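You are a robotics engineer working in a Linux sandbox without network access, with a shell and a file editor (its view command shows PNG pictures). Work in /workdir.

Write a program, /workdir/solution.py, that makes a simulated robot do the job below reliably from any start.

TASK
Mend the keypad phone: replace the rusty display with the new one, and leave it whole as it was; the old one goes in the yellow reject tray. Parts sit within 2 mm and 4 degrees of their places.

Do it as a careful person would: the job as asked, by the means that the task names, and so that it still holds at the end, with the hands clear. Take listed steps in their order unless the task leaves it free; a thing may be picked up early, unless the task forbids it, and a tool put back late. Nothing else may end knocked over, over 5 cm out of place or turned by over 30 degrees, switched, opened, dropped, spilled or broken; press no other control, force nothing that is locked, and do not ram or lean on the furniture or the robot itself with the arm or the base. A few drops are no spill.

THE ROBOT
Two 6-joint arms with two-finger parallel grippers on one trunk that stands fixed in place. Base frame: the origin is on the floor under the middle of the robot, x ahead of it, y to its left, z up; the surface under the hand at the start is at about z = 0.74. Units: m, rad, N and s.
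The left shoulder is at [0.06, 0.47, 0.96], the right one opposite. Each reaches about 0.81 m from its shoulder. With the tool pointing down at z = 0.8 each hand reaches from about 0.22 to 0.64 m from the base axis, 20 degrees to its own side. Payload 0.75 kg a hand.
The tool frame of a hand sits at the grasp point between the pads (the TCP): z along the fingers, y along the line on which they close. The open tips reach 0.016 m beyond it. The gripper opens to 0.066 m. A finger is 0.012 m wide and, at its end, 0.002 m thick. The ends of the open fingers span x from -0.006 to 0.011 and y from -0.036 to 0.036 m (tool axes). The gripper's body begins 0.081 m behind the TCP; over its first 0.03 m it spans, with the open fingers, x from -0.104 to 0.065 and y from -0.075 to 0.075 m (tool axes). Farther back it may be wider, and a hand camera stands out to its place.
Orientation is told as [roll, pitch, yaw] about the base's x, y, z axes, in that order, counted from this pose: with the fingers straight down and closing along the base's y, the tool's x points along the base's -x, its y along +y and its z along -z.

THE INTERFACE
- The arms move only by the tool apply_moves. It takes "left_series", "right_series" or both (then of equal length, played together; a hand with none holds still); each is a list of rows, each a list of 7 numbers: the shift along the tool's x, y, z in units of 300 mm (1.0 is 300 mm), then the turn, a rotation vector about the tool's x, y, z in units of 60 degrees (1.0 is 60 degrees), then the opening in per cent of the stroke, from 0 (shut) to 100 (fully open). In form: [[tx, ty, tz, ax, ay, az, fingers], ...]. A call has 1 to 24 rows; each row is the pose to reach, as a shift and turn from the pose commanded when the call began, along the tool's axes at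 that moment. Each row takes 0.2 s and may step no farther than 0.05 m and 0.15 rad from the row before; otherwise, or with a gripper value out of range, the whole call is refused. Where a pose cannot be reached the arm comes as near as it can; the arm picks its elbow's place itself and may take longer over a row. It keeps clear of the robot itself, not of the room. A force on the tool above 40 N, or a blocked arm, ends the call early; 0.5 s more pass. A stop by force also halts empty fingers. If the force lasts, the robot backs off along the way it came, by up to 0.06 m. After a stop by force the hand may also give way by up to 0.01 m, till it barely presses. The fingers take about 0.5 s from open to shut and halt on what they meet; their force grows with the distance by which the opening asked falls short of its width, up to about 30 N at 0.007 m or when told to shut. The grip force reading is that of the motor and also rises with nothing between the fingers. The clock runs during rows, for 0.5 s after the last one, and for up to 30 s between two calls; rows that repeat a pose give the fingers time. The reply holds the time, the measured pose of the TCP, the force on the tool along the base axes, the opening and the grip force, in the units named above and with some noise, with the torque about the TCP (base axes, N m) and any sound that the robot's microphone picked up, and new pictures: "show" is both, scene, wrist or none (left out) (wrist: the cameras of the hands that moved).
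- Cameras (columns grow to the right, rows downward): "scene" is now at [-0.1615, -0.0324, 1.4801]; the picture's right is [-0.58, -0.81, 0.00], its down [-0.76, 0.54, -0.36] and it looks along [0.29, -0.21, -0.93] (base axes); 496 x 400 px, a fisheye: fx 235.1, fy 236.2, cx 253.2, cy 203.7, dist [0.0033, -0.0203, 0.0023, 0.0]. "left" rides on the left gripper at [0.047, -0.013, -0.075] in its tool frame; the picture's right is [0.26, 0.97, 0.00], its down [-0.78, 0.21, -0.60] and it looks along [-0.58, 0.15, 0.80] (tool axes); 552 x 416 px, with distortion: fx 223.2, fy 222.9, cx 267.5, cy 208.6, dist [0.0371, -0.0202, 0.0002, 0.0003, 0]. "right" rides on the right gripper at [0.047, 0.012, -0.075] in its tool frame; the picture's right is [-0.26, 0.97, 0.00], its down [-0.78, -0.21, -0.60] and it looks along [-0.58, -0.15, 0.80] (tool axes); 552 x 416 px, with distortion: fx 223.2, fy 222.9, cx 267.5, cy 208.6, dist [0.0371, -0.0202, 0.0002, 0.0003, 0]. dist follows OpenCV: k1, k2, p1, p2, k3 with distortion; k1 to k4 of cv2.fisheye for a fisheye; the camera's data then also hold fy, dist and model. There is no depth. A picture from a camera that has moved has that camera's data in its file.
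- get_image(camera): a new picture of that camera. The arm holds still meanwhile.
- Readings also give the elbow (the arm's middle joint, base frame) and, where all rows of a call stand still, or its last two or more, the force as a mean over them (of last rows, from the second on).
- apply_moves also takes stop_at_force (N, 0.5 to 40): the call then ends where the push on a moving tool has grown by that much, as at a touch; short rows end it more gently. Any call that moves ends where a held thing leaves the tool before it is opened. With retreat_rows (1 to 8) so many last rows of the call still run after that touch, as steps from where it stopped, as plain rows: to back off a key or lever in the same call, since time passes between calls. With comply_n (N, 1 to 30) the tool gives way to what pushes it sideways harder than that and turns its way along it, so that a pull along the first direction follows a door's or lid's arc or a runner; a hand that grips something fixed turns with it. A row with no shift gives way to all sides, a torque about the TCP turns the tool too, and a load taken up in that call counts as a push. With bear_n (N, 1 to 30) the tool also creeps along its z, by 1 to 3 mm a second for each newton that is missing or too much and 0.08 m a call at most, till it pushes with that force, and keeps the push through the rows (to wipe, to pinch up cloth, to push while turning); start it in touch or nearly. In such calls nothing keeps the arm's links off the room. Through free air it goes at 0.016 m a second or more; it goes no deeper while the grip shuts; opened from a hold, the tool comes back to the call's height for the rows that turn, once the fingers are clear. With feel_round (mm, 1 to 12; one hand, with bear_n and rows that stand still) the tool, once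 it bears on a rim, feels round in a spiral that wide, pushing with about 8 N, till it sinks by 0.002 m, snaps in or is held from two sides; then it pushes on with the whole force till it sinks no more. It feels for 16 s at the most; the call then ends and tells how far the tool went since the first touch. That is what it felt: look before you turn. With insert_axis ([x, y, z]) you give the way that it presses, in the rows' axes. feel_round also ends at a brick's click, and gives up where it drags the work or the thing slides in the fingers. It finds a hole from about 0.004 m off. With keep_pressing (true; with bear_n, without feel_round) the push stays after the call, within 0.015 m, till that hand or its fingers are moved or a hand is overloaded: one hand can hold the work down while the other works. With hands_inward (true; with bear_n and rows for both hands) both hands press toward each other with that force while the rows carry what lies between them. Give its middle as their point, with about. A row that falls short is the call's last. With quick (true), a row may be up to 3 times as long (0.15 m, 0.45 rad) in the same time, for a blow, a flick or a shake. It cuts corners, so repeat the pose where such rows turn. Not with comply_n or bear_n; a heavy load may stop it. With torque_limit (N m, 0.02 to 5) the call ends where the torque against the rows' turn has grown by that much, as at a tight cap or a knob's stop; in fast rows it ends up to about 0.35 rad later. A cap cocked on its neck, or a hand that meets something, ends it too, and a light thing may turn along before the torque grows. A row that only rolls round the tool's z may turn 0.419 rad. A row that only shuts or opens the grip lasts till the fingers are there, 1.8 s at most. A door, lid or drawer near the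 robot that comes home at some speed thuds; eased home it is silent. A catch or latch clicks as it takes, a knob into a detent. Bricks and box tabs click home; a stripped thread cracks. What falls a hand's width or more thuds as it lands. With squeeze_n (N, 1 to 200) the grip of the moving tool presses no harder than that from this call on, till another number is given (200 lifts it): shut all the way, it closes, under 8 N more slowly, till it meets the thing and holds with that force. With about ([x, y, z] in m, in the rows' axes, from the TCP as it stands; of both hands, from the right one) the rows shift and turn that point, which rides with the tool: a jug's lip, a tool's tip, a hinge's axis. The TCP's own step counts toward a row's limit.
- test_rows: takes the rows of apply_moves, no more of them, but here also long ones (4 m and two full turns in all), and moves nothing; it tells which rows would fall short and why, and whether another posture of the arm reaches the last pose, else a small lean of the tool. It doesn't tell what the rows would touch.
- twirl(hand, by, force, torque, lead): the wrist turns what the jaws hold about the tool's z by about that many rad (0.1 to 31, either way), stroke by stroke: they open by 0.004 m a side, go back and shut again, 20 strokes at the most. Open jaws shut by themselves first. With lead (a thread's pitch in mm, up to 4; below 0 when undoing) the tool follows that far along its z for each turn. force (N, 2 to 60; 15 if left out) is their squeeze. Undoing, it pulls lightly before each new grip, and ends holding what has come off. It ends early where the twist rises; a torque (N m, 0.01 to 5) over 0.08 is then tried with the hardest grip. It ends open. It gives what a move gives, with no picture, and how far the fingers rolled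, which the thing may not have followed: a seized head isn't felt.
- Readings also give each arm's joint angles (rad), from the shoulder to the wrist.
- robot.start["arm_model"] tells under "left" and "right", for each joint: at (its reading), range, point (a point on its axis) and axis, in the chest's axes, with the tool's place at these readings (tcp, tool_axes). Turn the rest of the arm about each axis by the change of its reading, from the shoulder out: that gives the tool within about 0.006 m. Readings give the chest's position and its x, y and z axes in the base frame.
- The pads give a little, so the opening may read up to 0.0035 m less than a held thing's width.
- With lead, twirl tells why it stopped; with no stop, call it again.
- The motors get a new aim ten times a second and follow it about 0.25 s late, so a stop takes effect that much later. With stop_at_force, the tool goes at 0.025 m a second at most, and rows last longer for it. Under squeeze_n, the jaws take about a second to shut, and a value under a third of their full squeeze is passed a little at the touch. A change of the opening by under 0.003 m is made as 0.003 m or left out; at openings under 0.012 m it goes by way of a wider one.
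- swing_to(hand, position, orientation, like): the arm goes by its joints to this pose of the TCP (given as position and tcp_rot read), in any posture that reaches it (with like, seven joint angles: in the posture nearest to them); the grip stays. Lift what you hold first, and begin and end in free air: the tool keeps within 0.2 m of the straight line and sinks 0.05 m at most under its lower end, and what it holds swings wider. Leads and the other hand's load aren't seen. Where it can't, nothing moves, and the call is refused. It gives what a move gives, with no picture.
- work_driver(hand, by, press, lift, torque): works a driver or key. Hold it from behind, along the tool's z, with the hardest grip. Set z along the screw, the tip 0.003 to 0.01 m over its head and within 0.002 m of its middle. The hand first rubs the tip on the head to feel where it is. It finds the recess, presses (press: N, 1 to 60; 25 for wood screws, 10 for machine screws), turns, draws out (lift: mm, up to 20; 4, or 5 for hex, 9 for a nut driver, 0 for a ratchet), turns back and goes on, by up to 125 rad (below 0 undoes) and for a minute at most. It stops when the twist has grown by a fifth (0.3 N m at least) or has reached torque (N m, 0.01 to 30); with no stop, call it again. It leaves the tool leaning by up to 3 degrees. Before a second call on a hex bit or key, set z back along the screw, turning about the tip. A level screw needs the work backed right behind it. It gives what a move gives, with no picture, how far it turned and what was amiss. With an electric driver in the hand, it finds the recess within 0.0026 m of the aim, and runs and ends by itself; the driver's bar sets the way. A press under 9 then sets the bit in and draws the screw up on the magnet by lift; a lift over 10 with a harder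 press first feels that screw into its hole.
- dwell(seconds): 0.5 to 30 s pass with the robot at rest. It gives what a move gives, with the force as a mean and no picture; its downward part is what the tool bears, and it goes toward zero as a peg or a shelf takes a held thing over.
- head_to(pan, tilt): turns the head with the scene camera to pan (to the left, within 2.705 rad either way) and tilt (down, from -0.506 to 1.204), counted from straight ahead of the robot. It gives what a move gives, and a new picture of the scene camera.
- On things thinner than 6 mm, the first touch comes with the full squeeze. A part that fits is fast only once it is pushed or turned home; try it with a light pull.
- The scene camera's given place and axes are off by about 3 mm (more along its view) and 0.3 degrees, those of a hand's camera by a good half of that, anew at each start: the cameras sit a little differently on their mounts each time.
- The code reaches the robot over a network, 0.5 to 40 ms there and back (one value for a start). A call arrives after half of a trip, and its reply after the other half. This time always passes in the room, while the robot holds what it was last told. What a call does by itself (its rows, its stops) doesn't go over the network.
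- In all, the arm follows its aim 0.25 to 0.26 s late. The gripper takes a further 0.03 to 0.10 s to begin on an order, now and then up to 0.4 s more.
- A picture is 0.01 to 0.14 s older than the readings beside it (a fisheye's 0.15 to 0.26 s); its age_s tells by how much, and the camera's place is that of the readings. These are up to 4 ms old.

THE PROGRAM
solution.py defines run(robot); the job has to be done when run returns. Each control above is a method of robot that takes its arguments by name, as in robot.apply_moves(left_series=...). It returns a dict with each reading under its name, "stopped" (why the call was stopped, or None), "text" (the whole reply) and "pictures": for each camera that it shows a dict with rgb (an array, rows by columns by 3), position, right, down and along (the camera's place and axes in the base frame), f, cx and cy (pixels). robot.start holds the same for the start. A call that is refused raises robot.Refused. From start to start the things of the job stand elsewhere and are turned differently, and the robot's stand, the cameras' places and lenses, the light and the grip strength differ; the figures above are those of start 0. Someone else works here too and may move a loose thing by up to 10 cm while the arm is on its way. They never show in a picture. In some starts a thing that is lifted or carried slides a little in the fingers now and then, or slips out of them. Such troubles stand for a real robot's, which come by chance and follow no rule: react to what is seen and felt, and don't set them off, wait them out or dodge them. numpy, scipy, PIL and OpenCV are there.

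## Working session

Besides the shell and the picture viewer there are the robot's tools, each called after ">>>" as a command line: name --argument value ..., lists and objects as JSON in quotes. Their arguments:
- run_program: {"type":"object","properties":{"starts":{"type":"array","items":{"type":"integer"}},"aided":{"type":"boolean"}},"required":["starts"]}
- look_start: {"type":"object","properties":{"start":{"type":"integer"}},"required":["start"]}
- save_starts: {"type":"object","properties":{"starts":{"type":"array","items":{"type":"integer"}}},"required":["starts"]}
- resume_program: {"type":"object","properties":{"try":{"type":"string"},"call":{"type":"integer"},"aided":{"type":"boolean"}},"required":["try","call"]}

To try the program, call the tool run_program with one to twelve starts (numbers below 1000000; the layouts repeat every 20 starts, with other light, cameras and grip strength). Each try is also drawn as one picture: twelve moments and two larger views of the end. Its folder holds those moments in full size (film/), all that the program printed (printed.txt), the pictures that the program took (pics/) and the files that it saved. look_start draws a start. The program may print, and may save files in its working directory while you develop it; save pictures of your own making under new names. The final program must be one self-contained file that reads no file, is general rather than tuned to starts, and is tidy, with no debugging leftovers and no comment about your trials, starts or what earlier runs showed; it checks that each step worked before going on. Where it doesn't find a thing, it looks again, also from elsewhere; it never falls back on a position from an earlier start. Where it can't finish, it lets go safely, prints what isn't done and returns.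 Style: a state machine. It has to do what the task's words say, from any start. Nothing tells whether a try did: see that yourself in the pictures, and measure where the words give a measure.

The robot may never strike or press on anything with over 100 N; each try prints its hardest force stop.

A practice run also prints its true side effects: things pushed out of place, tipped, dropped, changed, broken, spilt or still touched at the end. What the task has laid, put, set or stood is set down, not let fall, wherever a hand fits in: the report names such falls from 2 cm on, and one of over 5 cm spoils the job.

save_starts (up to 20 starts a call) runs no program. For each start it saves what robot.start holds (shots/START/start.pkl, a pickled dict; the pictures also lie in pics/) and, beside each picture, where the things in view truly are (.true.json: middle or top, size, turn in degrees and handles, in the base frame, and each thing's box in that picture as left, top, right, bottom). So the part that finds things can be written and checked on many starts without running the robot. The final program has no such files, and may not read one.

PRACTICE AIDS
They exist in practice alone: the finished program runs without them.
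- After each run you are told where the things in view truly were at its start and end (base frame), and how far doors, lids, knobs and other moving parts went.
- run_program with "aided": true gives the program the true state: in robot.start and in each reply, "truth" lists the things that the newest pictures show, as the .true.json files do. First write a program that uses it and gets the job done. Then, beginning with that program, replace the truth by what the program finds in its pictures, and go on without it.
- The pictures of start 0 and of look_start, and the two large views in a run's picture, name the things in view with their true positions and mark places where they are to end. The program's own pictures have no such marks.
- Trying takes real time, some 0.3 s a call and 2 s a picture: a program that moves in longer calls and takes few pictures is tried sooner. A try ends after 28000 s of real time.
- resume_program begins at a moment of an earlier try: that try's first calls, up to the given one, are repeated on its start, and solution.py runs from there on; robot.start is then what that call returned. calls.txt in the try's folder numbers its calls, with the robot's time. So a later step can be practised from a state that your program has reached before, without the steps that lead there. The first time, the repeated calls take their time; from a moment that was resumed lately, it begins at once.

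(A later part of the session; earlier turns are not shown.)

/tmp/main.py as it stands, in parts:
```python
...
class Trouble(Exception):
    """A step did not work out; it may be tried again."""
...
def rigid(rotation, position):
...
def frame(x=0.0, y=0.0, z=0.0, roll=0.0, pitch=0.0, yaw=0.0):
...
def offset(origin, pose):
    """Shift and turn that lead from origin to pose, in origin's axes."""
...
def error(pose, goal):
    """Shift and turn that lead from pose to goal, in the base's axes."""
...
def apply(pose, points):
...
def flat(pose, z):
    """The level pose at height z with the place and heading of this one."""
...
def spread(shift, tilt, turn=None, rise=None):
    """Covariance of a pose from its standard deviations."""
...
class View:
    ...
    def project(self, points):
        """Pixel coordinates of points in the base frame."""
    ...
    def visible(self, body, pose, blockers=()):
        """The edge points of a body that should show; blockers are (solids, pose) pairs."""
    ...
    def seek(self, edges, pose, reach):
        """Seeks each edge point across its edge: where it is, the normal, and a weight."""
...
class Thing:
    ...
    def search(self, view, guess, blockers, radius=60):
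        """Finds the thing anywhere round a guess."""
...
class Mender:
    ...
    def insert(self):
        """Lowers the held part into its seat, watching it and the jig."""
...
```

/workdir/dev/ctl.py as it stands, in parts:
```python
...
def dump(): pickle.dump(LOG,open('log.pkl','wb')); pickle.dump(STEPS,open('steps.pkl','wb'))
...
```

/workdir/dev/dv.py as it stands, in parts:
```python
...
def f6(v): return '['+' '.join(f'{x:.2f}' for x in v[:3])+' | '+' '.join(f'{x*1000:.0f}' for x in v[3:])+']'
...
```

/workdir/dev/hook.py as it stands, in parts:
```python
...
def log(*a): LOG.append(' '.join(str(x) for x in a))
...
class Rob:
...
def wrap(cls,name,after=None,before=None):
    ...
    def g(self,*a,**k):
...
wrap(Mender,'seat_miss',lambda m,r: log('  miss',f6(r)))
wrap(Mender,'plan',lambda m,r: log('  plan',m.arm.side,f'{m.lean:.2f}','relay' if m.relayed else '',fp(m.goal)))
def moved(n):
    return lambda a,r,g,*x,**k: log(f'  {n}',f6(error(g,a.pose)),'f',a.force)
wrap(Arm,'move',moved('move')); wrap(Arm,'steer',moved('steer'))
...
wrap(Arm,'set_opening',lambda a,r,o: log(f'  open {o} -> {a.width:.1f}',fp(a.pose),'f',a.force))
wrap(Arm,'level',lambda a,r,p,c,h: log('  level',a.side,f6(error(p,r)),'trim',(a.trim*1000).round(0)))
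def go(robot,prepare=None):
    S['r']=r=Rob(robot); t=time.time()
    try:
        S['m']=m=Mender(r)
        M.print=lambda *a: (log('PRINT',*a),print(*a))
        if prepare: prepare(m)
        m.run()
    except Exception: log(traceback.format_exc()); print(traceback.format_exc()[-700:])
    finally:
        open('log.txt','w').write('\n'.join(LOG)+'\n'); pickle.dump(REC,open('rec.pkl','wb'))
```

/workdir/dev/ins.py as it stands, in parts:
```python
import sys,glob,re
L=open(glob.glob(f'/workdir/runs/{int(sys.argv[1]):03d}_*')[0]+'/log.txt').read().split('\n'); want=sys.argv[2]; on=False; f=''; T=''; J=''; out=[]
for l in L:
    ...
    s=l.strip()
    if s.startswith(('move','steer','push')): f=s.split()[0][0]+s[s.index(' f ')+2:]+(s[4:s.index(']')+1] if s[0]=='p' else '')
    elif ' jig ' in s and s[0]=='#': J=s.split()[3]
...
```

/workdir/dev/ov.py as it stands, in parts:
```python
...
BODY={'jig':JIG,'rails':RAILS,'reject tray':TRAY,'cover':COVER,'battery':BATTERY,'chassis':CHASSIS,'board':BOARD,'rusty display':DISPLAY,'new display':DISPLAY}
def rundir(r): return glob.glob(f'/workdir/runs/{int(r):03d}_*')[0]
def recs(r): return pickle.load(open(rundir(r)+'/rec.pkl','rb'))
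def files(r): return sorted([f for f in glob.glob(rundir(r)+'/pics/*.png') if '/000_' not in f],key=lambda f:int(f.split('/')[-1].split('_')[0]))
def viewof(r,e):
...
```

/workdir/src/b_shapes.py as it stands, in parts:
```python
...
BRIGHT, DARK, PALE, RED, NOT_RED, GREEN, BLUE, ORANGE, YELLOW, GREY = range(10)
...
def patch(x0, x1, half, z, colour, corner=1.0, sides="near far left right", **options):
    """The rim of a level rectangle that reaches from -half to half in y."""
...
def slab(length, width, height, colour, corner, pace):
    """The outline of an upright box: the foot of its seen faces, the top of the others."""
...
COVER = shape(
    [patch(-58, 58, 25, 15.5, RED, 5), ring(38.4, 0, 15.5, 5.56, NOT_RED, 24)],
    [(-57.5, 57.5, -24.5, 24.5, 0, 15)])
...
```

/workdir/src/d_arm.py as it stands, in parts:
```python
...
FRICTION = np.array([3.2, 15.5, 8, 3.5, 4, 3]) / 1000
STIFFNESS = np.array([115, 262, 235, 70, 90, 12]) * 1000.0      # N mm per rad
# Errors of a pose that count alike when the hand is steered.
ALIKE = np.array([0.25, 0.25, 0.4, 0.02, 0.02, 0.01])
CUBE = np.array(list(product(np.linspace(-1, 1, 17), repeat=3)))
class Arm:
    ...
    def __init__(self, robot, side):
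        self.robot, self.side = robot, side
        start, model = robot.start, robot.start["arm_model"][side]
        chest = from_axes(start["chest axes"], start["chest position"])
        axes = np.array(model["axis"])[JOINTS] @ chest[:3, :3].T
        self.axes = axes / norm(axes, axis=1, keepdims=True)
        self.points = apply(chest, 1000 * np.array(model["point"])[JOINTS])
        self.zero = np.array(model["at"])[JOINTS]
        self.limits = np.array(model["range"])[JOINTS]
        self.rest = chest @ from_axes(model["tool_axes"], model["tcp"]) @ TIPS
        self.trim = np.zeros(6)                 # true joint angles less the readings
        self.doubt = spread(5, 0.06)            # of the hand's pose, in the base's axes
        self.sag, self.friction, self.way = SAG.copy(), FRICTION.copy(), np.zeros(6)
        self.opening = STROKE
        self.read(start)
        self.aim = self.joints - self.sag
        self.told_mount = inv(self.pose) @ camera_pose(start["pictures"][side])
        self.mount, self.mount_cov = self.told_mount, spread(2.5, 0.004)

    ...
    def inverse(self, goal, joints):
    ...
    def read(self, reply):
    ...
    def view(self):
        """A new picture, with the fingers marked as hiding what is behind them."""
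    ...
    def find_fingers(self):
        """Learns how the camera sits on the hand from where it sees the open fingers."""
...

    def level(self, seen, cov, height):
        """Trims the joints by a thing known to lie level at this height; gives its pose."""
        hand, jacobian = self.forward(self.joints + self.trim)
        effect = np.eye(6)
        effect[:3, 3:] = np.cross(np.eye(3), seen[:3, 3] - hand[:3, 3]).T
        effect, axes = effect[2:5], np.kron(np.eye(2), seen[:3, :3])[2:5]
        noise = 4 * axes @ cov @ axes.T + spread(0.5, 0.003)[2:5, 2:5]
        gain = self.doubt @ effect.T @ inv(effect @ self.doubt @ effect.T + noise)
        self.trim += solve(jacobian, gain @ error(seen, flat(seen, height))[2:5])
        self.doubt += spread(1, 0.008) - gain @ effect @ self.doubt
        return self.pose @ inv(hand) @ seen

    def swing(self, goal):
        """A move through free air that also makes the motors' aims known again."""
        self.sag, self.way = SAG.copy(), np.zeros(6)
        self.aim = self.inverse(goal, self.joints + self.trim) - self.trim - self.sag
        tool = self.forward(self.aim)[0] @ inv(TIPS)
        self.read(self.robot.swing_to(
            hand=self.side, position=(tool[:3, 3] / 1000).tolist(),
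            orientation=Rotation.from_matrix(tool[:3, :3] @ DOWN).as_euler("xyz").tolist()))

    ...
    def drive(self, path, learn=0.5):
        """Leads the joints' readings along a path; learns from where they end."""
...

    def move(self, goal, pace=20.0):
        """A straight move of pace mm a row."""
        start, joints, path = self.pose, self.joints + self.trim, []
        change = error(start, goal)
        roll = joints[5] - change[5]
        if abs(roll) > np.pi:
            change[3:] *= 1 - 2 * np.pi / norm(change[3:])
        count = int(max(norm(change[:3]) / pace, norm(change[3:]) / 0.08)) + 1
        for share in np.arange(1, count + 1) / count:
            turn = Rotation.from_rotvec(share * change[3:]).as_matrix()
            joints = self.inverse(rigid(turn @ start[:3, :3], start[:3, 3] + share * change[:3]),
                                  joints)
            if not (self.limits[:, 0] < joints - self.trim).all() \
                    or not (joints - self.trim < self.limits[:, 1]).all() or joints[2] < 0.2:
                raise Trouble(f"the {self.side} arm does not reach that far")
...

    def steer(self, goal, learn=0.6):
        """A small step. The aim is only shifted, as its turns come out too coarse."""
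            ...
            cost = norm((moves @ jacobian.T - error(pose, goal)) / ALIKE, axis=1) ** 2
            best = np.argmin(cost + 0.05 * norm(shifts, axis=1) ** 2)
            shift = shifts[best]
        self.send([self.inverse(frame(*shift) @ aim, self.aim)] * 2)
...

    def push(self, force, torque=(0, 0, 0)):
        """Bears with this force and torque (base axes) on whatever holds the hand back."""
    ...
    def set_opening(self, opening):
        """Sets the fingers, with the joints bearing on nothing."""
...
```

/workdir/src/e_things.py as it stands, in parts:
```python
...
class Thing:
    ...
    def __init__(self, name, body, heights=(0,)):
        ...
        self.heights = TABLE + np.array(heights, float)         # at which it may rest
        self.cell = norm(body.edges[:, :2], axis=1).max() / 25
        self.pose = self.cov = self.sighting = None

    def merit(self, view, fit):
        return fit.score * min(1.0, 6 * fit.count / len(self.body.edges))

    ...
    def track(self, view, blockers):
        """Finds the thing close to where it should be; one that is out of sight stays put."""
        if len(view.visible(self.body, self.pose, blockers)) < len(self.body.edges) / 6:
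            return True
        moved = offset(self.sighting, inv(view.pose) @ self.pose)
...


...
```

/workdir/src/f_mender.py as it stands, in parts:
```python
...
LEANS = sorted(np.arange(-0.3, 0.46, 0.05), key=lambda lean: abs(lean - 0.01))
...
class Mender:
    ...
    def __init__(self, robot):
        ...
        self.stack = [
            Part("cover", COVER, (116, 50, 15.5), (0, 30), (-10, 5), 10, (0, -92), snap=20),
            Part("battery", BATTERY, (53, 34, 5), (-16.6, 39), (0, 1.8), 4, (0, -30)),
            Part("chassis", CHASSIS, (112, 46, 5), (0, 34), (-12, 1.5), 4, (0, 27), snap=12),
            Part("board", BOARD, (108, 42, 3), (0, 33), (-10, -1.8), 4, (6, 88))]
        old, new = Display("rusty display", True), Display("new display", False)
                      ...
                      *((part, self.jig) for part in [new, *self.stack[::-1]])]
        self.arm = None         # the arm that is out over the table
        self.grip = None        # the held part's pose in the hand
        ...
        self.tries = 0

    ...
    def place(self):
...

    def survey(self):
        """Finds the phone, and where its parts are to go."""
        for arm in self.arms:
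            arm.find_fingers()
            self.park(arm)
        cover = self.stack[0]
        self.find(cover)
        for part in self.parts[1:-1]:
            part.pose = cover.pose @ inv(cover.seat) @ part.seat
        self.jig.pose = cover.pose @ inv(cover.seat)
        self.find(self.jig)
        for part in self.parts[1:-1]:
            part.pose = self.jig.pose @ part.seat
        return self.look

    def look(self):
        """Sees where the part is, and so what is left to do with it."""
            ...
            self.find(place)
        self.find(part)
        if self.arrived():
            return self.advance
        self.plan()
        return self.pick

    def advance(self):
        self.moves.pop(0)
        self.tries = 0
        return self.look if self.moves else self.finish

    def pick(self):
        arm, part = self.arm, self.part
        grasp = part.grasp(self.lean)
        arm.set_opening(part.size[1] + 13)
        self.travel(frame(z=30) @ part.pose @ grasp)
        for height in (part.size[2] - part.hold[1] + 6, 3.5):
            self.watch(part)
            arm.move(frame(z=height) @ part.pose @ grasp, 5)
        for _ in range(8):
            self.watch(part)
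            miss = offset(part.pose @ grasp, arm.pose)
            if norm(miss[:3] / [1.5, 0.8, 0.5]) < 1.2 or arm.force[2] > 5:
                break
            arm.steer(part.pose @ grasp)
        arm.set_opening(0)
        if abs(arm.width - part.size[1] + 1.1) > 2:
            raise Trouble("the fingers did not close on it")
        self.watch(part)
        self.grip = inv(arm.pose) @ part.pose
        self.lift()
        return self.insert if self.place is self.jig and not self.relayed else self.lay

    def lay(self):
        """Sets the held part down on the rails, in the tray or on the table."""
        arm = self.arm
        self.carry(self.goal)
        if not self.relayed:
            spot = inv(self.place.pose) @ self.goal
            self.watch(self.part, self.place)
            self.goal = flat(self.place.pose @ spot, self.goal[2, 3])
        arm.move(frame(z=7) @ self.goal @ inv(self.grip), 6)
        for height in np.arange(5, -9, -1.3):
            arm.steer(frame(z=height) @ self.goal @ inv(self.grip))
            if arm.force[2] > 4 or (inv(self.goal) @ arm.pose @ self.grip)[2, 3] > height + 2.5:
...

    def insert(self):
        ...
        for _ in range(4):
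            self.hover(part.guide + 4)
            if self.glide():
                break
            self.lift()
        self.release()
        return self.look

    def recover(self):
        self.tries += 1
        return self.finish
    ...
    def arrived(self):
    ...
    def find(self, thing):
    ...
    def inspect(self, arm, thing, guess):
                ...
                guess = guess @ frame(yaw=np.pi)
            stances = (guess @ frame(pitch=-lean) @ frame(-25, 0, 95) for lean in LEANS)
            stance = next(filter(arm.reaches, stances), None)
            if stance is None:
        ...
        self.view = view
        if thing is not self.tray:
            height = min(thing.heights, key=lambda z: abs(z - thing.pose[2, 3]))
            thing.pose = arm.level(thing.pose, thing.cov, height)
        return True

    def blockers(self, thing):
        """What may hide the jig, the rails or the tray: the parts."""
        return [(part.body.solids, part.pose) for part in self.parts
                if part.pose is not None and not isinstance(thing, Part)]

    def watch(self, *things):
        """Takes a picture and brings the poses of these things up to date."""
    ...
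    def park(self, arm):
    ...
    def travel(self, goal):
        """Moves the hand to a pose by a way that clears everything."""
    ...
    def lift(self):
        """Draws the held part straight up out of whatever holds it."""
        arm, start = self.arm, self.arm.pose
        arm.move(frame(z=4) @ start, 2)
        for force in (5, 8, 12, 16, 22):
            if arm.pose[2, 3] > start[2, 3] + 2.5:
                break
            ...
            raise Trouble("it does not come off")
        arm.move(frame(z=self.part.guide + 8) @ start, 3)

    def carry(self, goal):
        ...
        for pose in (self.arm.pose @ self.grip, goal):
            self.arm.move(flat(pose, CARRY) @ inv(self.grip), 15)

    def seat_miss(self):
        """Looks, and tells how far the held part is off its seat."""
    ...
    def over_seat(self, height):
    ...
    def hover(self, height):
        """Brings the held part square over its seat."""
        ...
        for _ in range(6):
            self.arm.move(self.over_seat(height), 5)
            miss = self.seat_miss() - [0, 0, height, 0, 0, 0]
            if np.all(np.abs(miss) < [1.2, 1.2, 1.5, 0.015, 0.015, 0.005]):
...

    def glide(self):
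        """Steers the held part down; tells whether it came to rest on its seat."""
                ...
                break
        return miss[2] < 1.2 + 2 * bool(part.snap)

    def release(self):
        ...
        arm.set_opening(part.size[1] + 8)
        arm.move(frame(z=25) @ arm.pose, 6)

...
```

View /workdir/pics/v.png

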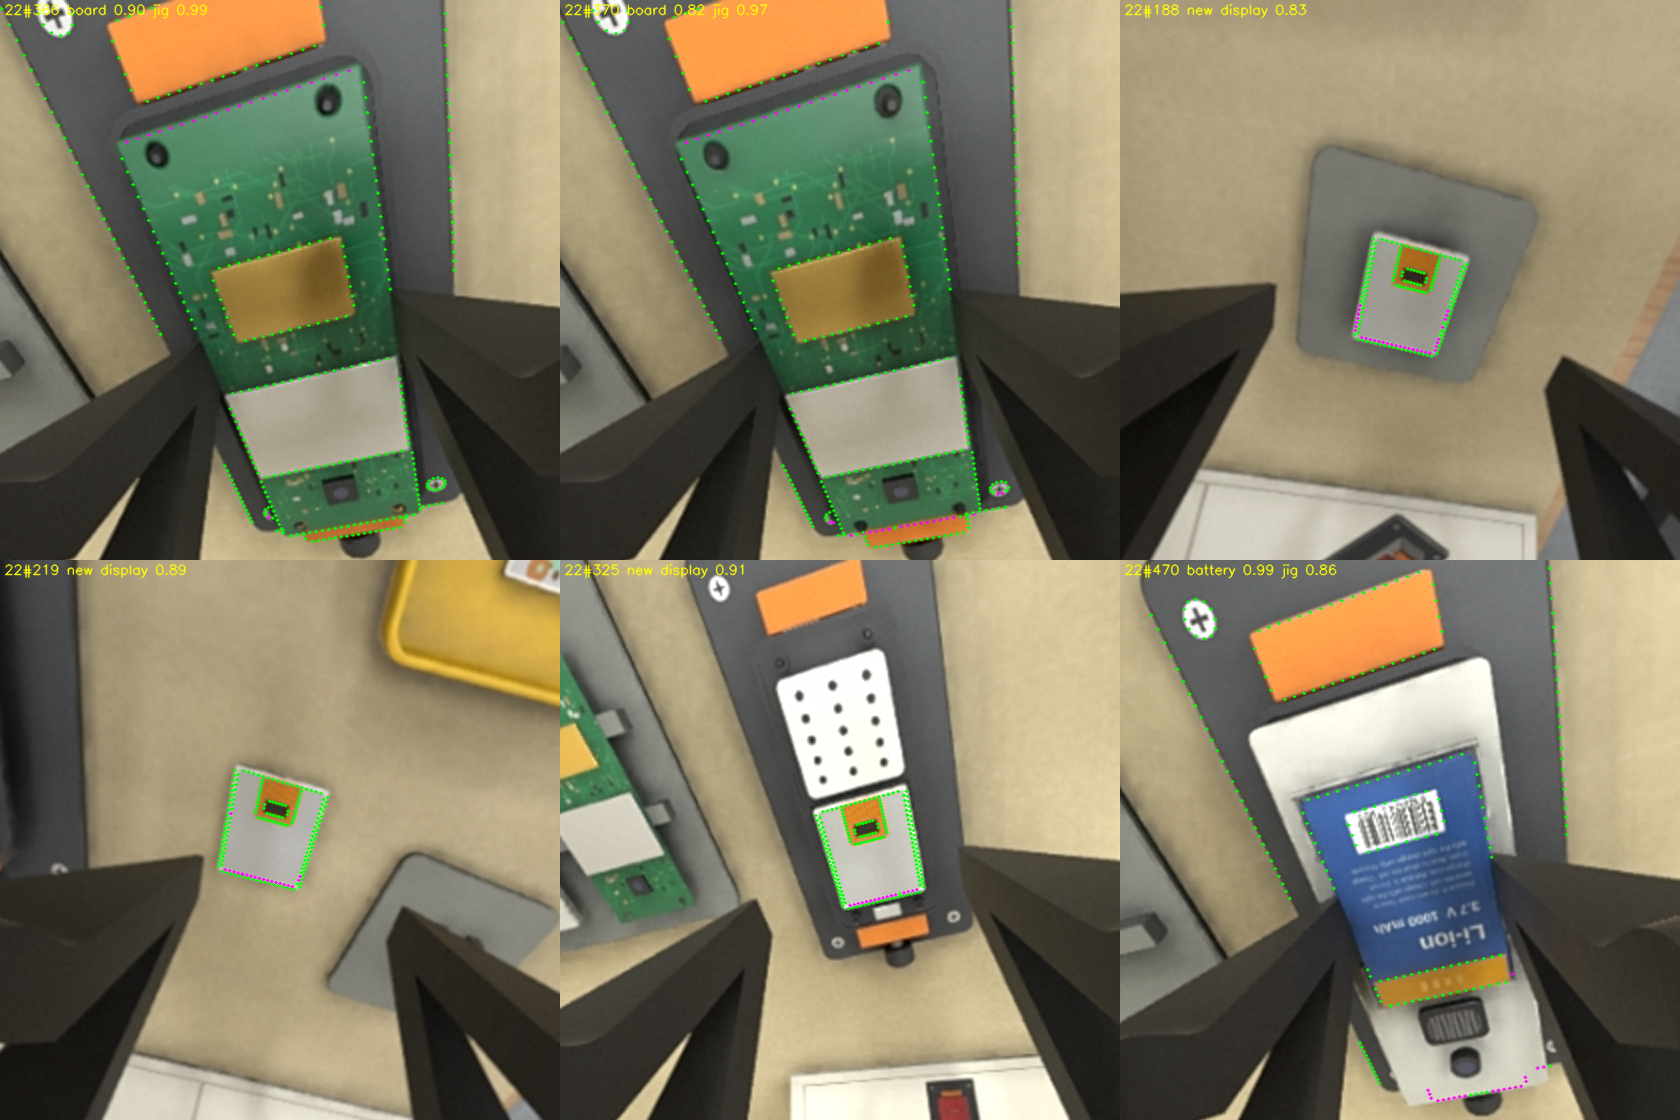

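```bash
cd /workdir; cat > dev/resid.py <<'E'
import sys; sys.path.insert(0,'/workdir/dev')
from ov import *
def groups(body):
    e=body.edges; g=np.zeros(len(e),int); k=0
    for i in range(1,len(e)):
        same=e[i,9]==e[i-1,9] and e[i,10]==e[i-1,10] and e[i,2]==e[i-1,2] and norm(e[i,:3]-e[i-1,:3])<4.5 and (e[i,6:9]@e[i-1,6:9]>.99 or (abs(e[i,6:8]).min()>.01))
        k+=not same; g[i]=k
    return g
def study(runs,names,sel=lambda e:True,n=25):
    body=BODY[names[0]]; g=groups(body); B=Shape(np.c_[body.edges,g],body.solids); res={}; D=[]
    es=[(r,e) for r in runs for e in recs(r) if e['name'] in names and e['ok'] and sel(e)]
    for r,e in es[::max(1,len(es)//n)]:
        v=viewof(r,e); ft=v.fit(body,e['pose'],spread(2,.03),e['blockers'],6); D.append(np.r_[offset(e['pose'],ft.pose),ft.score-e['score']])
        E=v.visible(B,ft.pose,e['blockers']); fo,no,w=v.seek(E,ft.pose,3); px=v.project(apply(ft.pose,E[:,:3])); sc=((v.project(apply(ft.pose,E[:,:3]+E[:,6:9]*.1))-px)*no).sum(1)*10
        d=((fo-px)*no).sum(1)/sc
        for k in set(E[:,11]):
            m=(E[:,11]==k)&(w>0)
            if m.sum()>2: res.setdefault(int(k),[]).append((np.median(d[m]),m.sum()/(E[:,11]==k).sum(),np.median(w[m])))
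    D=np.array(D); print(names,len(D),'refit',f6(D.mean(0)[:6]),'sd',f6(D.std(0)[:6]),f'{D[:,6].mean():.2f}')
    for k,x in sorted(res.items()):
        x=np.array(x); E=body.edges[g==k]
        if len(E)>4: print(f'   {E[:,:3].mean(0).round(1)} out{E[:,6:8].mean(0).round(0)} c{E[0,9]:.0f} f{E[0,10]:.0f} n{len(x)} res {np.median(x[:,0]):.2f} sd {x[:,0].std():.2f} w {x[:,2].mean():.1f}')
if __name__=='__main__':
    study([22],['board'],lambda e:e['held']); study([22],['board'],lambda e:not e['held'])
    study([22],['new display','rusty display'],lambda e:e['state']!='look')
E
python3 dev/resid.py
```

```text
['board'] 15 refit [-0.39 0.00 0.49 | 5 8 1] sd [0.17 0.02 0.24 | 2 5 1] 0.07
   [-54.   0.   1.] out[-1.  0.] c5 f0 n15 res 0.10 sd 0.18 w 1.0
   [-28.5  21.    1. ] out[0. 1.] c5 f0 n15 res -0.10 sd 0.03 w 1.0
   [-28.5 -21.    1. ] out[ 0. -1.] c5 f0 n15 res -0.36 sd 0.16 w 1.0
   [54.  0.  1.] out[1. 0.] c5 f0 n15 res -0.13 sd 0.04 w 1.0
   [40.5 21.   1. ] out[0. 1.] c5 f0 n15 res -0.10 sd 0.02 w 1.0
   [ 40.5 -21.    1. ] out[ 0. -1.] c5 f0 n15 res -0.02 sd 0.07 w 1.0
   [-2.4  0.   3. ] out[-1.  0.] c2 f0 n15 res -0.01 sd 0.03 w 1.0
   [25.8  0.   3. ] out[1. 0.] c2 f0 n15 res 0.34 sd 0.06 w 1.0
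   [11.7 20.2  3. ] out[0. 1.] c2 f0 n15 res -0.00 sd 0.02 w 1.0
   [ 11.7 -20.2   3. ] out[ 0. -1.] c2 f0 n15 res -0.06 sd 0.04 w 1.0
   [-30.6  -0.    2.4] out[-1.  0.] c7 f0 n15 res -0.15 sd 0.10 w 1.0
   [-14.4  -0.    2.4] out[1. 0.] c7 f0 n15 res 0.24 sd 0.05 w 1.0
   [-22.5  13.1   2.4] out[0. 1.] c7 f0 n15 res -0.00 sd 0.02 w 1.0
   [-22.5 -13.1   2.4] out[ 0. -1.] c7 f0 n15 res -0.19 sd 0.11 w 1.0
['board'] 15 refit [-0.02 -0.00 -0.03 | 1 -0 0] sd [0.20 0.03 0.39 | 3 3 0] 0.01
   [-54.   0.   1.] out[-1.  0.] c5 f0 n15 res 0.42 sd 0.18 w 0.9
   [-28.5  21.    1. ] out[0. 1.] c5 f0 n15 res -0.05 sd 0.04 w 1.0
   [-28.5 -21.    1. ] out[ 0. -1.] c5 f0 n15 res -0.05 sd 0.06 w 1.0
   [54.  0.  1.] out[1. 0.] c5 f0 n15 res -0.15 sd 0.07 w 1.0
   [40.5 21.   1. ] out[0. 1.] c5 f0 n15 res 0.02 sd 0.03 w 0.9
   [ 40.5 -21.    1. ] out[ 0. -1.] c5 f0 n15 res -0.02 sd 0.05 w 0.9
   [-2.4  0.   3. ] out[-1.  0.] c2 f0 n15 res 0.02 sd 0.02 w 1.0
   [25.8  0.   3. ] out[1. 0.] c2 f0 n15 res 0.23 sd 0.13 w 1.0
   [11.7 20.2  3. ] out[0. 1.] c2 f0 n15 res -0.03 sd 0.04 w 1.0
   [ 11.7 -20.2   3. ] out[ 0. -1.] c2 f0 n15 res 0.02 sd 0.07 w 1.0
   [-30.6  -0.    2.4] out[-1.  0.] c7 f0 n15 res -0.04 sd 0.10 w 1.0
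   [-14.4  -0.    2.4] out[1. 0.] c7 f0 n15 res 0.17 sd 0.07 w 1.0
   [-22.5  13.1   2.4] out[0. 1.] c7 f0 n15 res -0.01 sd 0.04 w 1.0
   [-22.5 -13.1   2.4] out[ 0. -1.] c7 f0 n15 res -0.00 sd 0.05 w 1.0
['new display', 'rusty display'] 30 refit [-0.04 0.01 0.07 | 1 1 -0] sd [0.10 0.02 0.16 | 2 2 1] 0.00
   [23.  0.  4.] out[1. 0.] c2 f-1 n30 res 0.02 sd 0.02 w 1.0
   [ 0. 19.  4.] out[0. 1.] c2 f-1 n30 res -0.04 sd 0.04 w 1.0
   [  0. -19.   4.] out[ 0. -1.] c2 f-1 n30 res -0.05 sd 0.03 w 1.0
   [-21.7   0.    4. ] out[-1.  0.] c1 f0 n30 res 0.10 sd 0.02 w 1.0
   [21.7  0.   4. ] out[1. 0.] c1 f0 n30 res -0.43 sd 0.14 w 0.7
   [ 0.  17.7  4. ] out[0. 1.] c1 f0 n30 res 0.05 sd 0.03 w 1.0
   [  0.  -17.7   4. ] out[ 0. -1.] c1 f0 n30 res 0.01 sd 0.02 w 1.0
   [-5.4  0.   4. ] out[1. 0.] c7 f0 n30 res 0.18 sd 0.02 w 1.0
   [-13.7   7.9   4. ] out[0. 1.] c7 f0 n30 res -0.04 sd 0.01 w 1.0
   [-13.7  -7.9   4. ] out[ 0. -1.] c7 f0 n30 res -0.01 sd 0.02 w 1.0
   [-13.2   0.    4.2] out[-1.  0.] c1 f0 n30 res -0.10 sd 0.02 w 1.0
   [-8.1  0.   4.2] out[1. 0.] c1 f0 n30 res 0.08 sd 0.02 w 1.0
```

```bash
cd /workdir; cat > dev/ed.py <<'E'
def sub(f,*pairs):
    p='/workdir/'+f; s=open(p).read()
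    for a,b in zip(pairs[::2],pairs[1::2]):
        assert s.count(a)==1,(f,s.count(a),a[:80]); s=s.replace(a,b)
    open(p,'w').write(s)
def between(f,a,b,new):
    p='/workdir/'+f; s=open(p).read(); assert s.count(a)==1,(f,s.count(a),a); i=s.index(a); j=s.index(b,i+1) if b else len(s)
    open(p,'w').write(s[:i]+new+s[j:])
E
python3 - <<'E'
import sys; sys.path.insert(0,'/workdir/dev')
from ed import *
sub('src/b_shapes.py',"[patch(-58, 58, 25, 15.5, RED, 5), ring","[slab(116, 50, 15.5, RED, 5, 2), ring")
sub('src/d_arm.py',"        self.doubt = spread(5, 0.06)            # of the hand's pose, in the base's axes\n","",
"STIFFNESS = np","SCATTER = np.array([1, 1.5, 1.5, 2, 1.5, 2]) / 1000             # of a joint that turns back\nSTIFFNESS = np",
"""            best = np.argmin(cost + 0.05 * norm(shifts, axis=1) ** 2)
""","""            cost += (moves * self.way < 0) @ norm(jacobian * SCATTER / ALIKE[:, None], axis=0) ** 2
            best = np.argmin(cost + 0.05 * norm(shifts, axis=1) ** 2)
""","ALIKE = np.array([0.25, 0.25, 0.4, 0.02, 0.02, 0.01])","ALIKE = np.array([0.25, 0.25, 0.4, 0.012, 0.012, 0.01])")
between('src/d_arm.py','    def level(','    def swing(','''    def level(self, seen, height):
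        """Trims the joints by a thing known to lie level at this height; gives its pose."""
        hand = self.pose
        true = flat(seen, height) @ inv(seen) @ hand
        true[:2, 3] = hand[:2, 3]
        self.trim = self.inverse(true, self.joints + self.trim) - self.joints
        return true @ inv(hand) @ seen

''')
between('src/d_arm.py','    def move(','    def steer(','''    def move(self, *goals, pace=20.0):
        """Straight moves from goal to goal, pace mm a row."""
        joints, path = self.joints + self.trim, []
        for start, goal in zip((self.pose, *goals), goals):
            change = error(start, goal)
            if abs(joints[5] - change[5]) > np.pi:              # the wrist rolls the long way
                change[3:] *= 1 - 2 * np.pi / norm(change[3:])
            count = int(max(norm(change[:3]) / pace, norm(change[3:]) / 0.08)) + 1
            for share in np.arange(1, count + 1) / count:
                turn = Rotation.from_rotvec(share * change[3:]).as_matrix()
                pose = rigid(turn @ start[:3, :3], start[:3, 3] + share * change[:3])
                joints = self.inverse(pose, joints)
                path.append(joints - self.trim)
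        if np.any((path < self.limits[:, 0]) | (path > self.limits[:, 1])) \\
                or np.min(path, axis=0)[2] < 0.2:
            raise Trouble(f"the {self.side} arm does not reach that far")
        self.drive(path, 0.7)

''')
sub('src/e_things.py','''        if len(view.visible(self.body, self.pose, blockers)) < len(self.body.edges) / 6:
''','''        if len(view.visible(self.body, self.pose, blockers)) < 30:
''',"min(1.0, 6 * fit.count / len(self.body.edges))","min(1.0, fit.count / 30)")
f='src/f_mender.py'
sub(f,'(-10, 5), 10, (0, -92), snap=20','(-18, 5), 10, (0, -81), snap=20','4, (0, -30))','4, (0, -21))','4, (0, 27), snap','4, (0, 35), snap','4, (6, 88))','4, (6, 95))',
"        self.arm = None         # the","        self.inside = {*self.stack, old}\n        self.arm = None         # the",
"""        self.moves.pop(0)
""","""        part, place = self.moves.pop(0)
        if place is self.jig:
            self.inside.add(part)
""")
between(f,'    def survey(','    def look(','''    def survey(self):
        """Finds the phone."""
        for arm in self.arms:
            arm.find_fingers()
            self.park(arm)
        cover = self.stack[0]
        self.find(cover)
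        self.jig.pose = cover.pose @ inv(cover.seat)
        self.find(self.jig)
        for part in self.inside:
            part.pose = self.jig.pose @ part.seat
        return self.look

''')
between(f,'    def pick(','    def lay(','''    def pick(self):
        arm, part = self.arm, self.part
        grasp = part.grasp(self.lean)
        things = [part, self.jig] if part in self.inside else [part]
        arm.set_opening(part.size[1] + 12)
        self.travel(frame(z=30) @ part.pose @ grasp)
        for height in (part.size[2] - part.hold[1] + 7, 3):
            self.watch(*things)
            arm.move(frame(z=height) @ part.pose @ grasp, pace=5)
        for _ in range(8):
            self.watch(*things)
            miss = offset(part.pose @ grasp, arm.pose)
            if norm(miss[:3] / [1.5, 0.8, 0.5]) < 1.2 or arm.force[2] > 5:
                break
            arm.steer(part.pose @ grasp)
        if part in self.inside:
            self.taught(offset(self.jig.pose @ part.seat, part.pose))
        arm.set_opening(0)
        if abs(arm.width - part.size[1] + 1.1) > 2:
            raise Trouble("the fingers did not close on it")
        self.watch(part)
        self.grip = inv(arm.pose) @ part.pose
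        self.inside.discard(part)
        if arm.side == "left":
            arm.level(part.pose, part.pose[2, 3])
        self.lift()
        return self.insert if self.place is self.jig and not self.relayed else self.lay

    def taught(self, miss):
        pass

''')
sub(f,'''        arm.move(frame(z=7) @ self.goal @ inv(self.grip), 6)
        for height in np.arange(5, -9, -1.3):
''','''        arm.move(frame(z=9) @ self.goal @ inv(self.grip), pace=6)
        for height in np.arange(7, -14, -1.5):
''','''            self.hover(part.guide + 4)
            if self.glide():
                break
''','''            self.hover(part.guide + 4)
            if self.glide():
                for force in (5, 10, 15, 20, 25, 30) if part.snap else (5,):
                    self.arm.push((0, 0, -force))
                    self.seat_miss()
                    if "click" in self.arm.reply["text"]:
                        break
                break
''','''        self.find(part)
        if self.arrived():
''','''        self.find(part)
        if place is self.jig and norm((part.pose - place.pose)[:2, 3]) < 60:
            self.jig.track(self.view, self.blockers(self.jig))
            self.taught(offset(self.jig.pose @ part.seat, part.pose))
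        if self.arrived():
''','''            stances = (guess @ frame(pitch=-lean) @ frame(-25, 0, 95) for lean in LEANS)
''','''            stances = (guess @ frame(pitch=-lean) @ thing.stance for lean in LEANS)
''','''        if thing is not self.tray:
            height = min(thing.heights, key=lambda z: abs(z - thing.pose[2, 3]))
            thing.pose = arm.level(thing.pose, thing.cov, height)
''','''        if thing is self.jig:
            thing.pose = arm.level(thing.pose, TABLE)
''','''        return [(part.body.solids, part.pose) for part in self.parts
                if part.pose is not None and not isinstance(thing, Part)]
''','''        if isinstance(thing, Part):
            return []
        return [(part.body.solids, self.jig.pose @ part.seat if part in self.inside else part.pose)
                for part in self.parts if part in self.inside or part.pose is not None]
''','''arm.move(frame(z=4) @ start, 2)''','''arm.move(frame(z=5) @ start, pace=2)''',
'''start[2, 3] + 2.5:''','''start[2, 3] + 1.5:''',
'''+ 8) @ start, 3)''','''+ 8) @ start, pace=3)''','''inv(self.grip), 15)''','''inv(self.grip), pace=15)''',
'''            self.arm.move(self.over_seat(height), 5)
''','''            self.arm.move(self.over_seat(height + 6), self.over_seat(height), pace=3.5)
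''','''        return miss[2] < 1.2 + 2 * bool(part.snap)''','''        return miss[2] < 1.6 + bool(part.snap)''','''arm.move(frame(z=25) @ arm.pose, 6)''','''arm.move(frame(z=25) @ arm.pose, pace=6)''')
sub('src/e_things.py','''        self.cell = norm(body.edges[:, :2], axis=1).max() / 25
''','''        extent = norm(body.edges[:, :2], axis=1).max()
        self.cell = extent / 25
        self.stance = frame(-min(0.45 * extent, 25), 0, min(20 + extent, 100))   # to look at it from
''')
sub('dev/hook.py',"lambda a,r,g,*x,**k: log(f'  {n}',f6(error(g,a.pose))","lambda a,r,*g,**k: log(f'  {n}',f6(error(g[-1],a.pose))","lambda a,r,p,c,h:","lambda a,r,p,h:",
"wrap(Mender,'plan'","wrap(Mender,'taught',lambda m,r,x: log('  seen',m.part.name,S['state'],f6(x)))\nwrap(Arm,'send',lambda a,r,q,**k: MOT.append((a.side,np.array(q),a.joints.copy(),a.force,sys._getframe(2).f_code.co_name)))\nwrap(Mender,'plan'","LOG=[];","LOG=[]; MOT=[];","pickle.dump(REC,","pickle.dump(MOT,open('mot.pkl','wb')); pickle.dump(REC,")
E
python3 -c "import solution"
```

```text
(no output)
```

>>> run_program --starts '[0,1,9]' --aided true

```text
start 0: the program ran to its end; ended at 414 s after 407 calls; force stops 1, the hardest at 49 N; side effects: none; picture: runs/023_start0/film.png
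truly, at the start (base frame, m): new display middle [0.464, 0.107, 0.757], turned -99.0 degrees; front shell middle [0.385, -0.11, 0.771], turned -90.0 degrees; battery cover middle [0.385, -0.11, 0.778], turned -90.0 degrees; rejects top [0.305, 0.08, 0.744], turned -87.0 degrees; yellow reject tray middle [0.305, 0.08, 0.751], turned -87.0 degrees; parts board middle [0.355, -0.31, 0.747], turned -90.0 degrees; parts board middle [0.464, 0.107, 0.747], turned -98.0 degrees; yellow small plug middle [0.431, 0.354, 0.744], turned -90.0 degrees; leaflet middle [0.686, -0.011, 0.873], turned -98.0 degrees; orange keypad phone middle [0.546, 0.328, 0.772], turned -90.0 degrees; yellow lead middle [0.289, 0.375, 0.742]; yellow wide plug middle [0.431, 0.396, 0.744], turned -90.0 degrees
truly, at the end (base frame, m): new display middle [0.406, -0.11, 0.771], turned -90.0 degrees; blue battery middle [0.357, -0.332, 0.758], turned -91.0 degrees; front shell middle [0.385, -0.11, 0.771], turned -90.0 degrees; inner chassis middle [0.385, -0.11, 0.777], turned -90.0 degrees; battery cover middle [0.353, -0.395, 0.763], turned -90.0 degrees; rusty display middle [0.305, 0.08, 0.746], turned -178.0 degrees; rejects top [0.305, 0.08, 0.744], turned -87.0 degrees; yellow lead middle [0.289, 0.375, 0.742]; parts board middle [0.355, -0.31, 0.747], turned -90.0 degrees; yellow wide plug middle [0.431, 0.396, 0.744], turned -90.0 degrees; orange keypad phone middle [0.546, 0.328, 0.772], turned -90.0 degrees; purple phone middle [0.567, 0.416, 0.772], turned -90.0 degrees; green phone middle [0.564, 0.504, 0.772], turned -90.0 degrees; yellow reject tray middle [0.305, 0.08, 0.751], turned -87.0 degrees; parts board middle [0.464, 0.107, 0.747], turned -98.0 degrees
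chassis to jig: the right arm stopped: stopped in row 2 (right hand): the force on the tool passed its limit at 49 N (the readings are from after the stop); the commanded pose is now the measured one
not done: chassis to jig
not done: battery to jig
not done: cover to jig

start 1: the program ran to its end; ended at 207 s after 198 calls; force stops 0; side effects: kp display worn is still touched; picture: runs/023_start1/film.png
truly, at the start (base frame, m): new display middle [0.517, 0.182, 0.757], turned -116.0 degrees; front shell middle [0.485, -0.06, 0.771], turned -90.0 degrees; battery cover middle [0.485, -0.06, 0.778], turned -90.0 degrees; rejects top [0.419, 0.047, 0.744], turned -173.0 degrees; yellow reject tray middle [0.419, 0.047, 0.751], turned -173.0 degrees; parts board middle [0.517, 0.182, 0.747], turned -115.0 degrees; parts board middle [0.455, -0.26, 0.747], turned -90.0 degrees; yellow lead middle [0.389, 0.425, 0.742]
truly, at the end (base frame, m): new display middle [0.517, 0.182, 0.757], turned -116.0 degrees; phone board middle [0.463, -0.163, 0.757], turned -90.0 degrees; blue battery middle [0.457, -0.28, 0.758], turned -90.0 degrees; front shell middle [0.485, -0.06, 0.771], turned -90.0 degrees; inner chassis middle [0.456, -0.225, 0.76], turned -89.0 degrees; battery cover middle [0.453, -0.341, 0.763], turned -90.0 degrees; rusty display middle [0.304, -0.399, 0.969], turned -89.0 degrees; rejects top [0.419, 0.047, 0.744], turned -173.0 degrees; yellow lead middle [0.389, 0.425, 0.742]; parts board middle [0.455, -0.26, 0.747], turned -90.0 degrees; parts board middle [0.517, 0.182, 0.747], turned -115.0 degrees; orange keypad phone middle [0.646, 0.378, 0.772], turned -90.0 degrees; purple phone middle [0.667, 0.466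, 0.772], turned -90.0 degrees; yellow reject tray middle [0.419, 0.047, 0.751], turned -173.0 degrees; green phone middle [0.664, 0.554, 0.772], turned -90.0 degrees
rusty display to reject tray: the rusty display is not where it was
not done: rusty display to reject tray
not done: new display to jig
not done: board to jig
not done: chassis to jig
not done: battery to jig
not done: cover to jig

start 9: the program ran to its end; ended at 503 s after 540 calls; force stops 0; side effects: none; picture: runs/023_start9/film.png
truly, at the start (base frame, m): new display middle [0.493, 0.017, 0.757], turned -75.0 degrees; front shell middle [0.435, -0.21, 0.771], turned -90.0 degrees; battery cover middle [0.435, -0.21, 0.778], turned -90.0 degrees; rejects top [0.355, -0.02, 0.744], turned -87.0 degrees; yellow reject tray middle [0.355, -0.02, 0.751], turned -87.0 degrees; parts board middle [0.405, -0.41, 0.747], turned -90.0 degrees; parts board middle [0.493, 0.017, 0.747], turned -74.0 degrees; leaflet middle [0.673, -0.197, 0.873], turned -91.0 degrees; yellow lead middle [0.339, 0.275, 0.742]; orange keypad phone middle [0.596, 0.228, 0.772], turned -90.0 degrees; brown pin plug middle [0.485, 0.372, 0.744], turned -90.0 degrees; purple phone middle [0.617, 0.316, 0.772], turned -90.0 degrees
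truly, at the end (base frame, m): new display middle [0.456, -0.21, 0.771], turned -90.0 degrees; front shell middle [0.435, -0.21, 0.771], turned -90.0 degrees; battery cover middle [0.435, -0.21, 0.778], turned -90.0 degrees; rusty display middle [0.356, -0.018, 0.746], turned -87.0 degrees; rejects top [0.355, -0.02, 0.744], turned -87.0 degrees; parts board middle [0.405, -0.41, 0.747], turned -90.0 degrees; yellow lead middle [0.339, 0.275, 0.742]; yellow wide plug middle [0.48, 0.296, 0.744], turned -90.0 degrees; yellow small plug middle [0.481, 0.254, 0.744], turned -90.0 degrees; green phone middle [0.614, 0.404, 0.772], turned -90.0 degrees; purple phone middle [0.617, 0.316, 0.772], turned -90.0 degrees; orange keypad phone middle [0.596, 0.228, 0.772], turned -90.0 degrees; leaflet middle [0.673, -0.197, 0.873], turned -91.0 degrees; yellow reject tray middle [0.355, -0.02, 0.751], turned -87.0 degrees
```

```bash
cd /workdir; python3 - <<'E'
import sys; sys.path.insert(0,'/workdir/dev')
from ed import *
sub('dev/ov.py',"def rundir(r): return glob.glob(f'/workdir/runs/{int(r):03d}_*')[0]","""def rundir(r):
    a=str(r).split('_'); return glob.glob(f'/workdir/runs/{int(a[0]):03d}_'+(f'start{a[1]}' if a[1:] else '*'))[0]""")
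sub('dev/ins.py',"L=open(glob.glob(f'/workdir/runs/{int(sys.argv[1]):03d}_*')[0]+","a=sys.argv[1].split('_'); L=open(glob.glob(f'/workdir/runs/{int(a[0]):03d}_'+(f'start{a[1]}' if a[1:] else '*'))[0]+",
"T=s.split()[0]+' '+re.search(r'\\d\\.\\d\\d/\\d+',s).group()+' '+","T=s.split()[0]+' '+re.search(r'\\d\\.\\d\\d',s).group()+' '+","(s[4:s.index(']')+1] if s[0]=='p' else '')","(s[4:s.index(']')+1].replace(' 0','') if s[0]=='p' else '')")
E
python3 dev/ins.py 23_0 chassis; python3 dev/ins.py 23_9 chassis | tail -12;  python3 dev/ins.py 23_9 cover; grep -h seen runs/023*/log.txt | sort -s -k2,3 | cut -c7-
```

```text
[0.76 0.27 0.16 | -4 3 -2] s [-3.4 -1.8 8.4] #365 1.00 T[ 436 -210] z773 y0 t1 j0.84/122
[0.53 0.13 -0.00 | -5 0 -3] p [-1.3 -0.8 10.9] [ -5] #367 1.00 T[ 435 -210] z773 y0 t1 j0.85/123
## heard: snap
[0.12 -0.09 -1.05 | -4 1 -2] p [ 0.3 -0.8 15.9] [ -10] #369 0.97 T[ 435 -210] z772 y0 t0 j0.85/124
[0.16 -0.09 -1.12 | -2 -2 -2] p [ 1.6 0. 24.3] [ -15] #371 0.98 T[ 435 -210] z772 y0 t0 j0.84/124
[0.23 -0.09 -1.29 | -0 -6 -2] p [ 1.7 1.9 25.5] [ -20] #373 0.97 T[ 435 -210] z772 y0 t0 j0.84/124
[0.12 -0.13 -0.86 | 6 -5 -3] p [ 2.5 1.4 25.9] [ -25] #375 1.00 T[ 435 -210] z772 y0 t0 j0.83/122
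[0.14 -0.12 -1.18 | 6 -6 -1] p [ 2.2 2.5 30.4] [ -30] #377 1.00 T[ 435 -210] z772 y0 t0 j0.84/122
-- release
open 54 -> 53.7 [420.77 -208.16 771.21 | 9 -18 -22] f [2.4 2.7 6.5]
#379 == look chassis > jig
seen chassis look [-0.15 0.02 -0.90 | 7 -2 -1]
#456 == look cover > jig
#475 == insert cover > jig
-- hover
[-2.05 -0.09 28.34 | 9 -2 6] m [-1.7 -1.3 0.8] #478 0.97 T[ 433 -210] z798 y0 t0 j0.99/76
[-1.05 -2.01 11.71 | -6 6 -2] m [0.1 0.4 0.5] #480 1.00 T[ 434 -212] z782 y0 t1 j1.00/77
[-1.09 0.57 10.84 | 1 2 2] m [-1.1 -1.5 1.2] #482 1.00 T[ 434 -210] z781 y0 t0 j0.97/78
[-0.63 -0.65 14.82 | 3 -2 -5] m [-1.6 -0.5 1. ] #484 1.00 T[ 434 -211] z785 y0 t0 j0.99/78
-- glide
[-0.62 -0.66 14.81 | 4 -1 -5] #485 1.00 T[ 434 -211] z785 y0 t0 j1.00/78
[1.90 0.69 16.36 | 2 2 -6] s [-2.3 -1.7 1. ] #487 1.00 T[ 437 -209] z786 y0 t1 j0.99/87
[0.57 -0.25 14.47 | 2 3 -6] s [0.4 0.7 0.4] #489 1.00 T[ 436 -210] z784 y0 t1 j0.82/89
[0.33 -0.25 13.88 | 3 2 -5] s [0.8 0.1 0.3] #491 1.00 T[ 435 -210] z784 y0 t1 j0.81/90
[0.41 0.03 13.40 | 5 -0 -5] s [0.9 0.8 1. ] #493 1.00 T[ 435 -210] z783 y0 t0 j0.80/90
[0.06 0.19 12.90 | 5 1 -4] s [-0.9 -2.1 1.3] #495 1.00 T[ 435 -210] z783 y0 t0 j0.83/92
[-0.55 -0.21 10.66 | 2 4 -4] s [-2. -2.1 0.1] #497 1.00 T[ 434 -210] z781 y0 t1 j0.99/75
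[-0.76 -0.37 9.66 | 2 6 -4] s [-1.3 -0.8 0.7] #499 1.00 T[ 434 -211] z779 y0 t1 j0.97/75
[0.07 0.23 9.11 | 3 6 -4] s [-2.3 -1.5 -0.5] #501 1.00 T[ 435 -210] z779 y0 t1 j0.80/89
[0.34 -0.01 7.73 | 2 8 -4] s [-2.1 -1.1 0.4] #503 1.00 T[ 435 -210] z777 y0 t1 j0.78/88
[0.54 0.08 7.72 | 2 8 -4] s [-1.8 -1.2 -0.3] #505 1.00 T[ 436 -210] z777 y0 t1 j0.80/89
[0.68 0.42 7.09 | 4 8 -2] s [-3.6 -1. 4.1] #507 1.00 T[ 436 -210] z777 y0 t1 j0.80/89
[0.55 0.69 5.72 | 4 8 -1] s [-3.1 -1. 2. ] #509 1.00 T[ 435 -210] z775 y0 t1 j0.80/90
[0.44 0.63 2.33 | 3 10 -2] s [-3. -2.8 2.1] #511 1.00 T[ 435 -210] z772 y0 t1 j0.78/88
[0.32 0.56 0.82 | 6 6 -2] s [1.2 0.5 2.9] #513 1.00 T[ 435 -210] z771 y0 t1 j0.80/88
[0.29 0.56 0.83 | 6 6 -2] s [1.3 1. 2.7] #515 1.00 T[ 435 -210] z771 y0 t0 j0.80/88
[0.26 0.56 0.82 | 6 6 -2] s [0.2 0.9 3.4] #517 1.00 T[ 435 -210] z771 y0 t0 j0.77/88
[0.36 0.57 0.84 | 6 6 -2] s [-0.7 -1.6 3.6] #519 1.00 T[ 435 -210] z771 y0 t0 j0.78/88
[0.47 0.65 0.69 | 6 5 -2] s [-5.1 -2.6 6.4] #521 1.00 T[ 435 -210] z771 y0 t0 j0.77/88
[0.47 0.58 0.62 | 7 6 -2] p [-0.3 -1.1 12.7] [ -5] #523 1.00 T[ 435 -210] z771 y0 t0 j0.78/88
[0.27 0.54 0.39 | 9 4 -2] p [ 0.7 0.7 13.7] [ -10] #525 0.94 T[ 435 -210] z770 y0 t1 j0.77/88
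## heard: snap
[-0.55 -0.78 -2.76 | 63 -4 -1] p [ 0.4 0.1 20.6] [ -15] #527 1.00 T[ 435 -210] z770 y0 t0 j0.85/130
[-0.52 -0.82 -2.74 | 64 -5 -1] p [ 0.5 -0.3 27.7] [ -20] #529 1.00 T[ 435 -210] z770 y0 t0 j0.85/130
[-0.51 -0.82 -2.79 | 65 -6 -1] p [ 1.4 0.9 32.3] [ -25] #531 1.00 T[ 435 -210] z770 y0 t0 j0.86/125
[-0.49 -0.82 -3.12 | 66 -8 -2] p [ 1.8 0.7 33.7] [ -30] #533 0.99 T[ 435 -210] z770 y0 t0 j0.82/130
-- release
open 58.0 -> 58.0 [409.10 -214.77 763.21 | -21 27 -38] f [ 0.   0.1 -2.1]
#535 == look cover > jig
seen cover look [0.03 -0.73 0.13 | 4 13 -5]
 battery look [0.33 -0.07 -1.76 | 10 -4 1]
 battery pick [0.57 -0.06 -1.30 | 9 3 1]
 battery pick [0.95 0.30 0.10 | 16 -2 -12]
 battery pick [0.60 -0.09 -1.31 | 12 1 0]
 board look [-0.38 -0.41 0.73 | 2 -2 -0]
 board look [-0.09 0.27 1.16 | 1 7 1]
 board pick [0.36 -0.30 0.17 | 1 4 2]
 board pick [0.69 -0.17 0.22 | -2 6 -7]
 board pick [0.01 0.28 0.45 | 3 8 2]
 chassis look [-0.15 0.02 -0.90 | 7 -2 -1]
 chassis pick [0.18 -0.02 -1.05 | 13 -3 0]
 chassis pick [0.24 0.07 0.30 | 11 -5 -28]
 chassis pick [0.13 0.07 -1.10 | 5 2 -1]
 cover look [0.03 -0.73 0.13 | 4 13 -5]
 cover pick [0.12 0.18 -0.31 | 6 1 2]
 cover pick [0.10 0.24 -0.33 | 8 4 2]
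 cover pick [-0.03 0.25 -0.33 | 8 1 2]
 new display look [-0.33 -0.12 0.68 | 2 -2 -3]
 new display look [0.14 -0.27 -0.10 | -5 -20 2]
 rusty display pick [-0.43 0.07 0.50 | 1 -0 1]
 rusty display pick [-0.90 0.16 0.68 | -1 -1 2]
 rusty display pick [-0.52 0.08 0.62 | 2 -1 -0]Traceback (most recent call last):
  File "/workdir/dev/ins.py", line 12, in <module>
    elif s[0]=='#' and s[1]!='#': T=s.split()[0]+' '+re.search(r'\d\.\d\d',s).group()+' '+(s[s.index(' T['):] if ' T[' in s else '')
         ~^^^
IndexError: string index out of range
```

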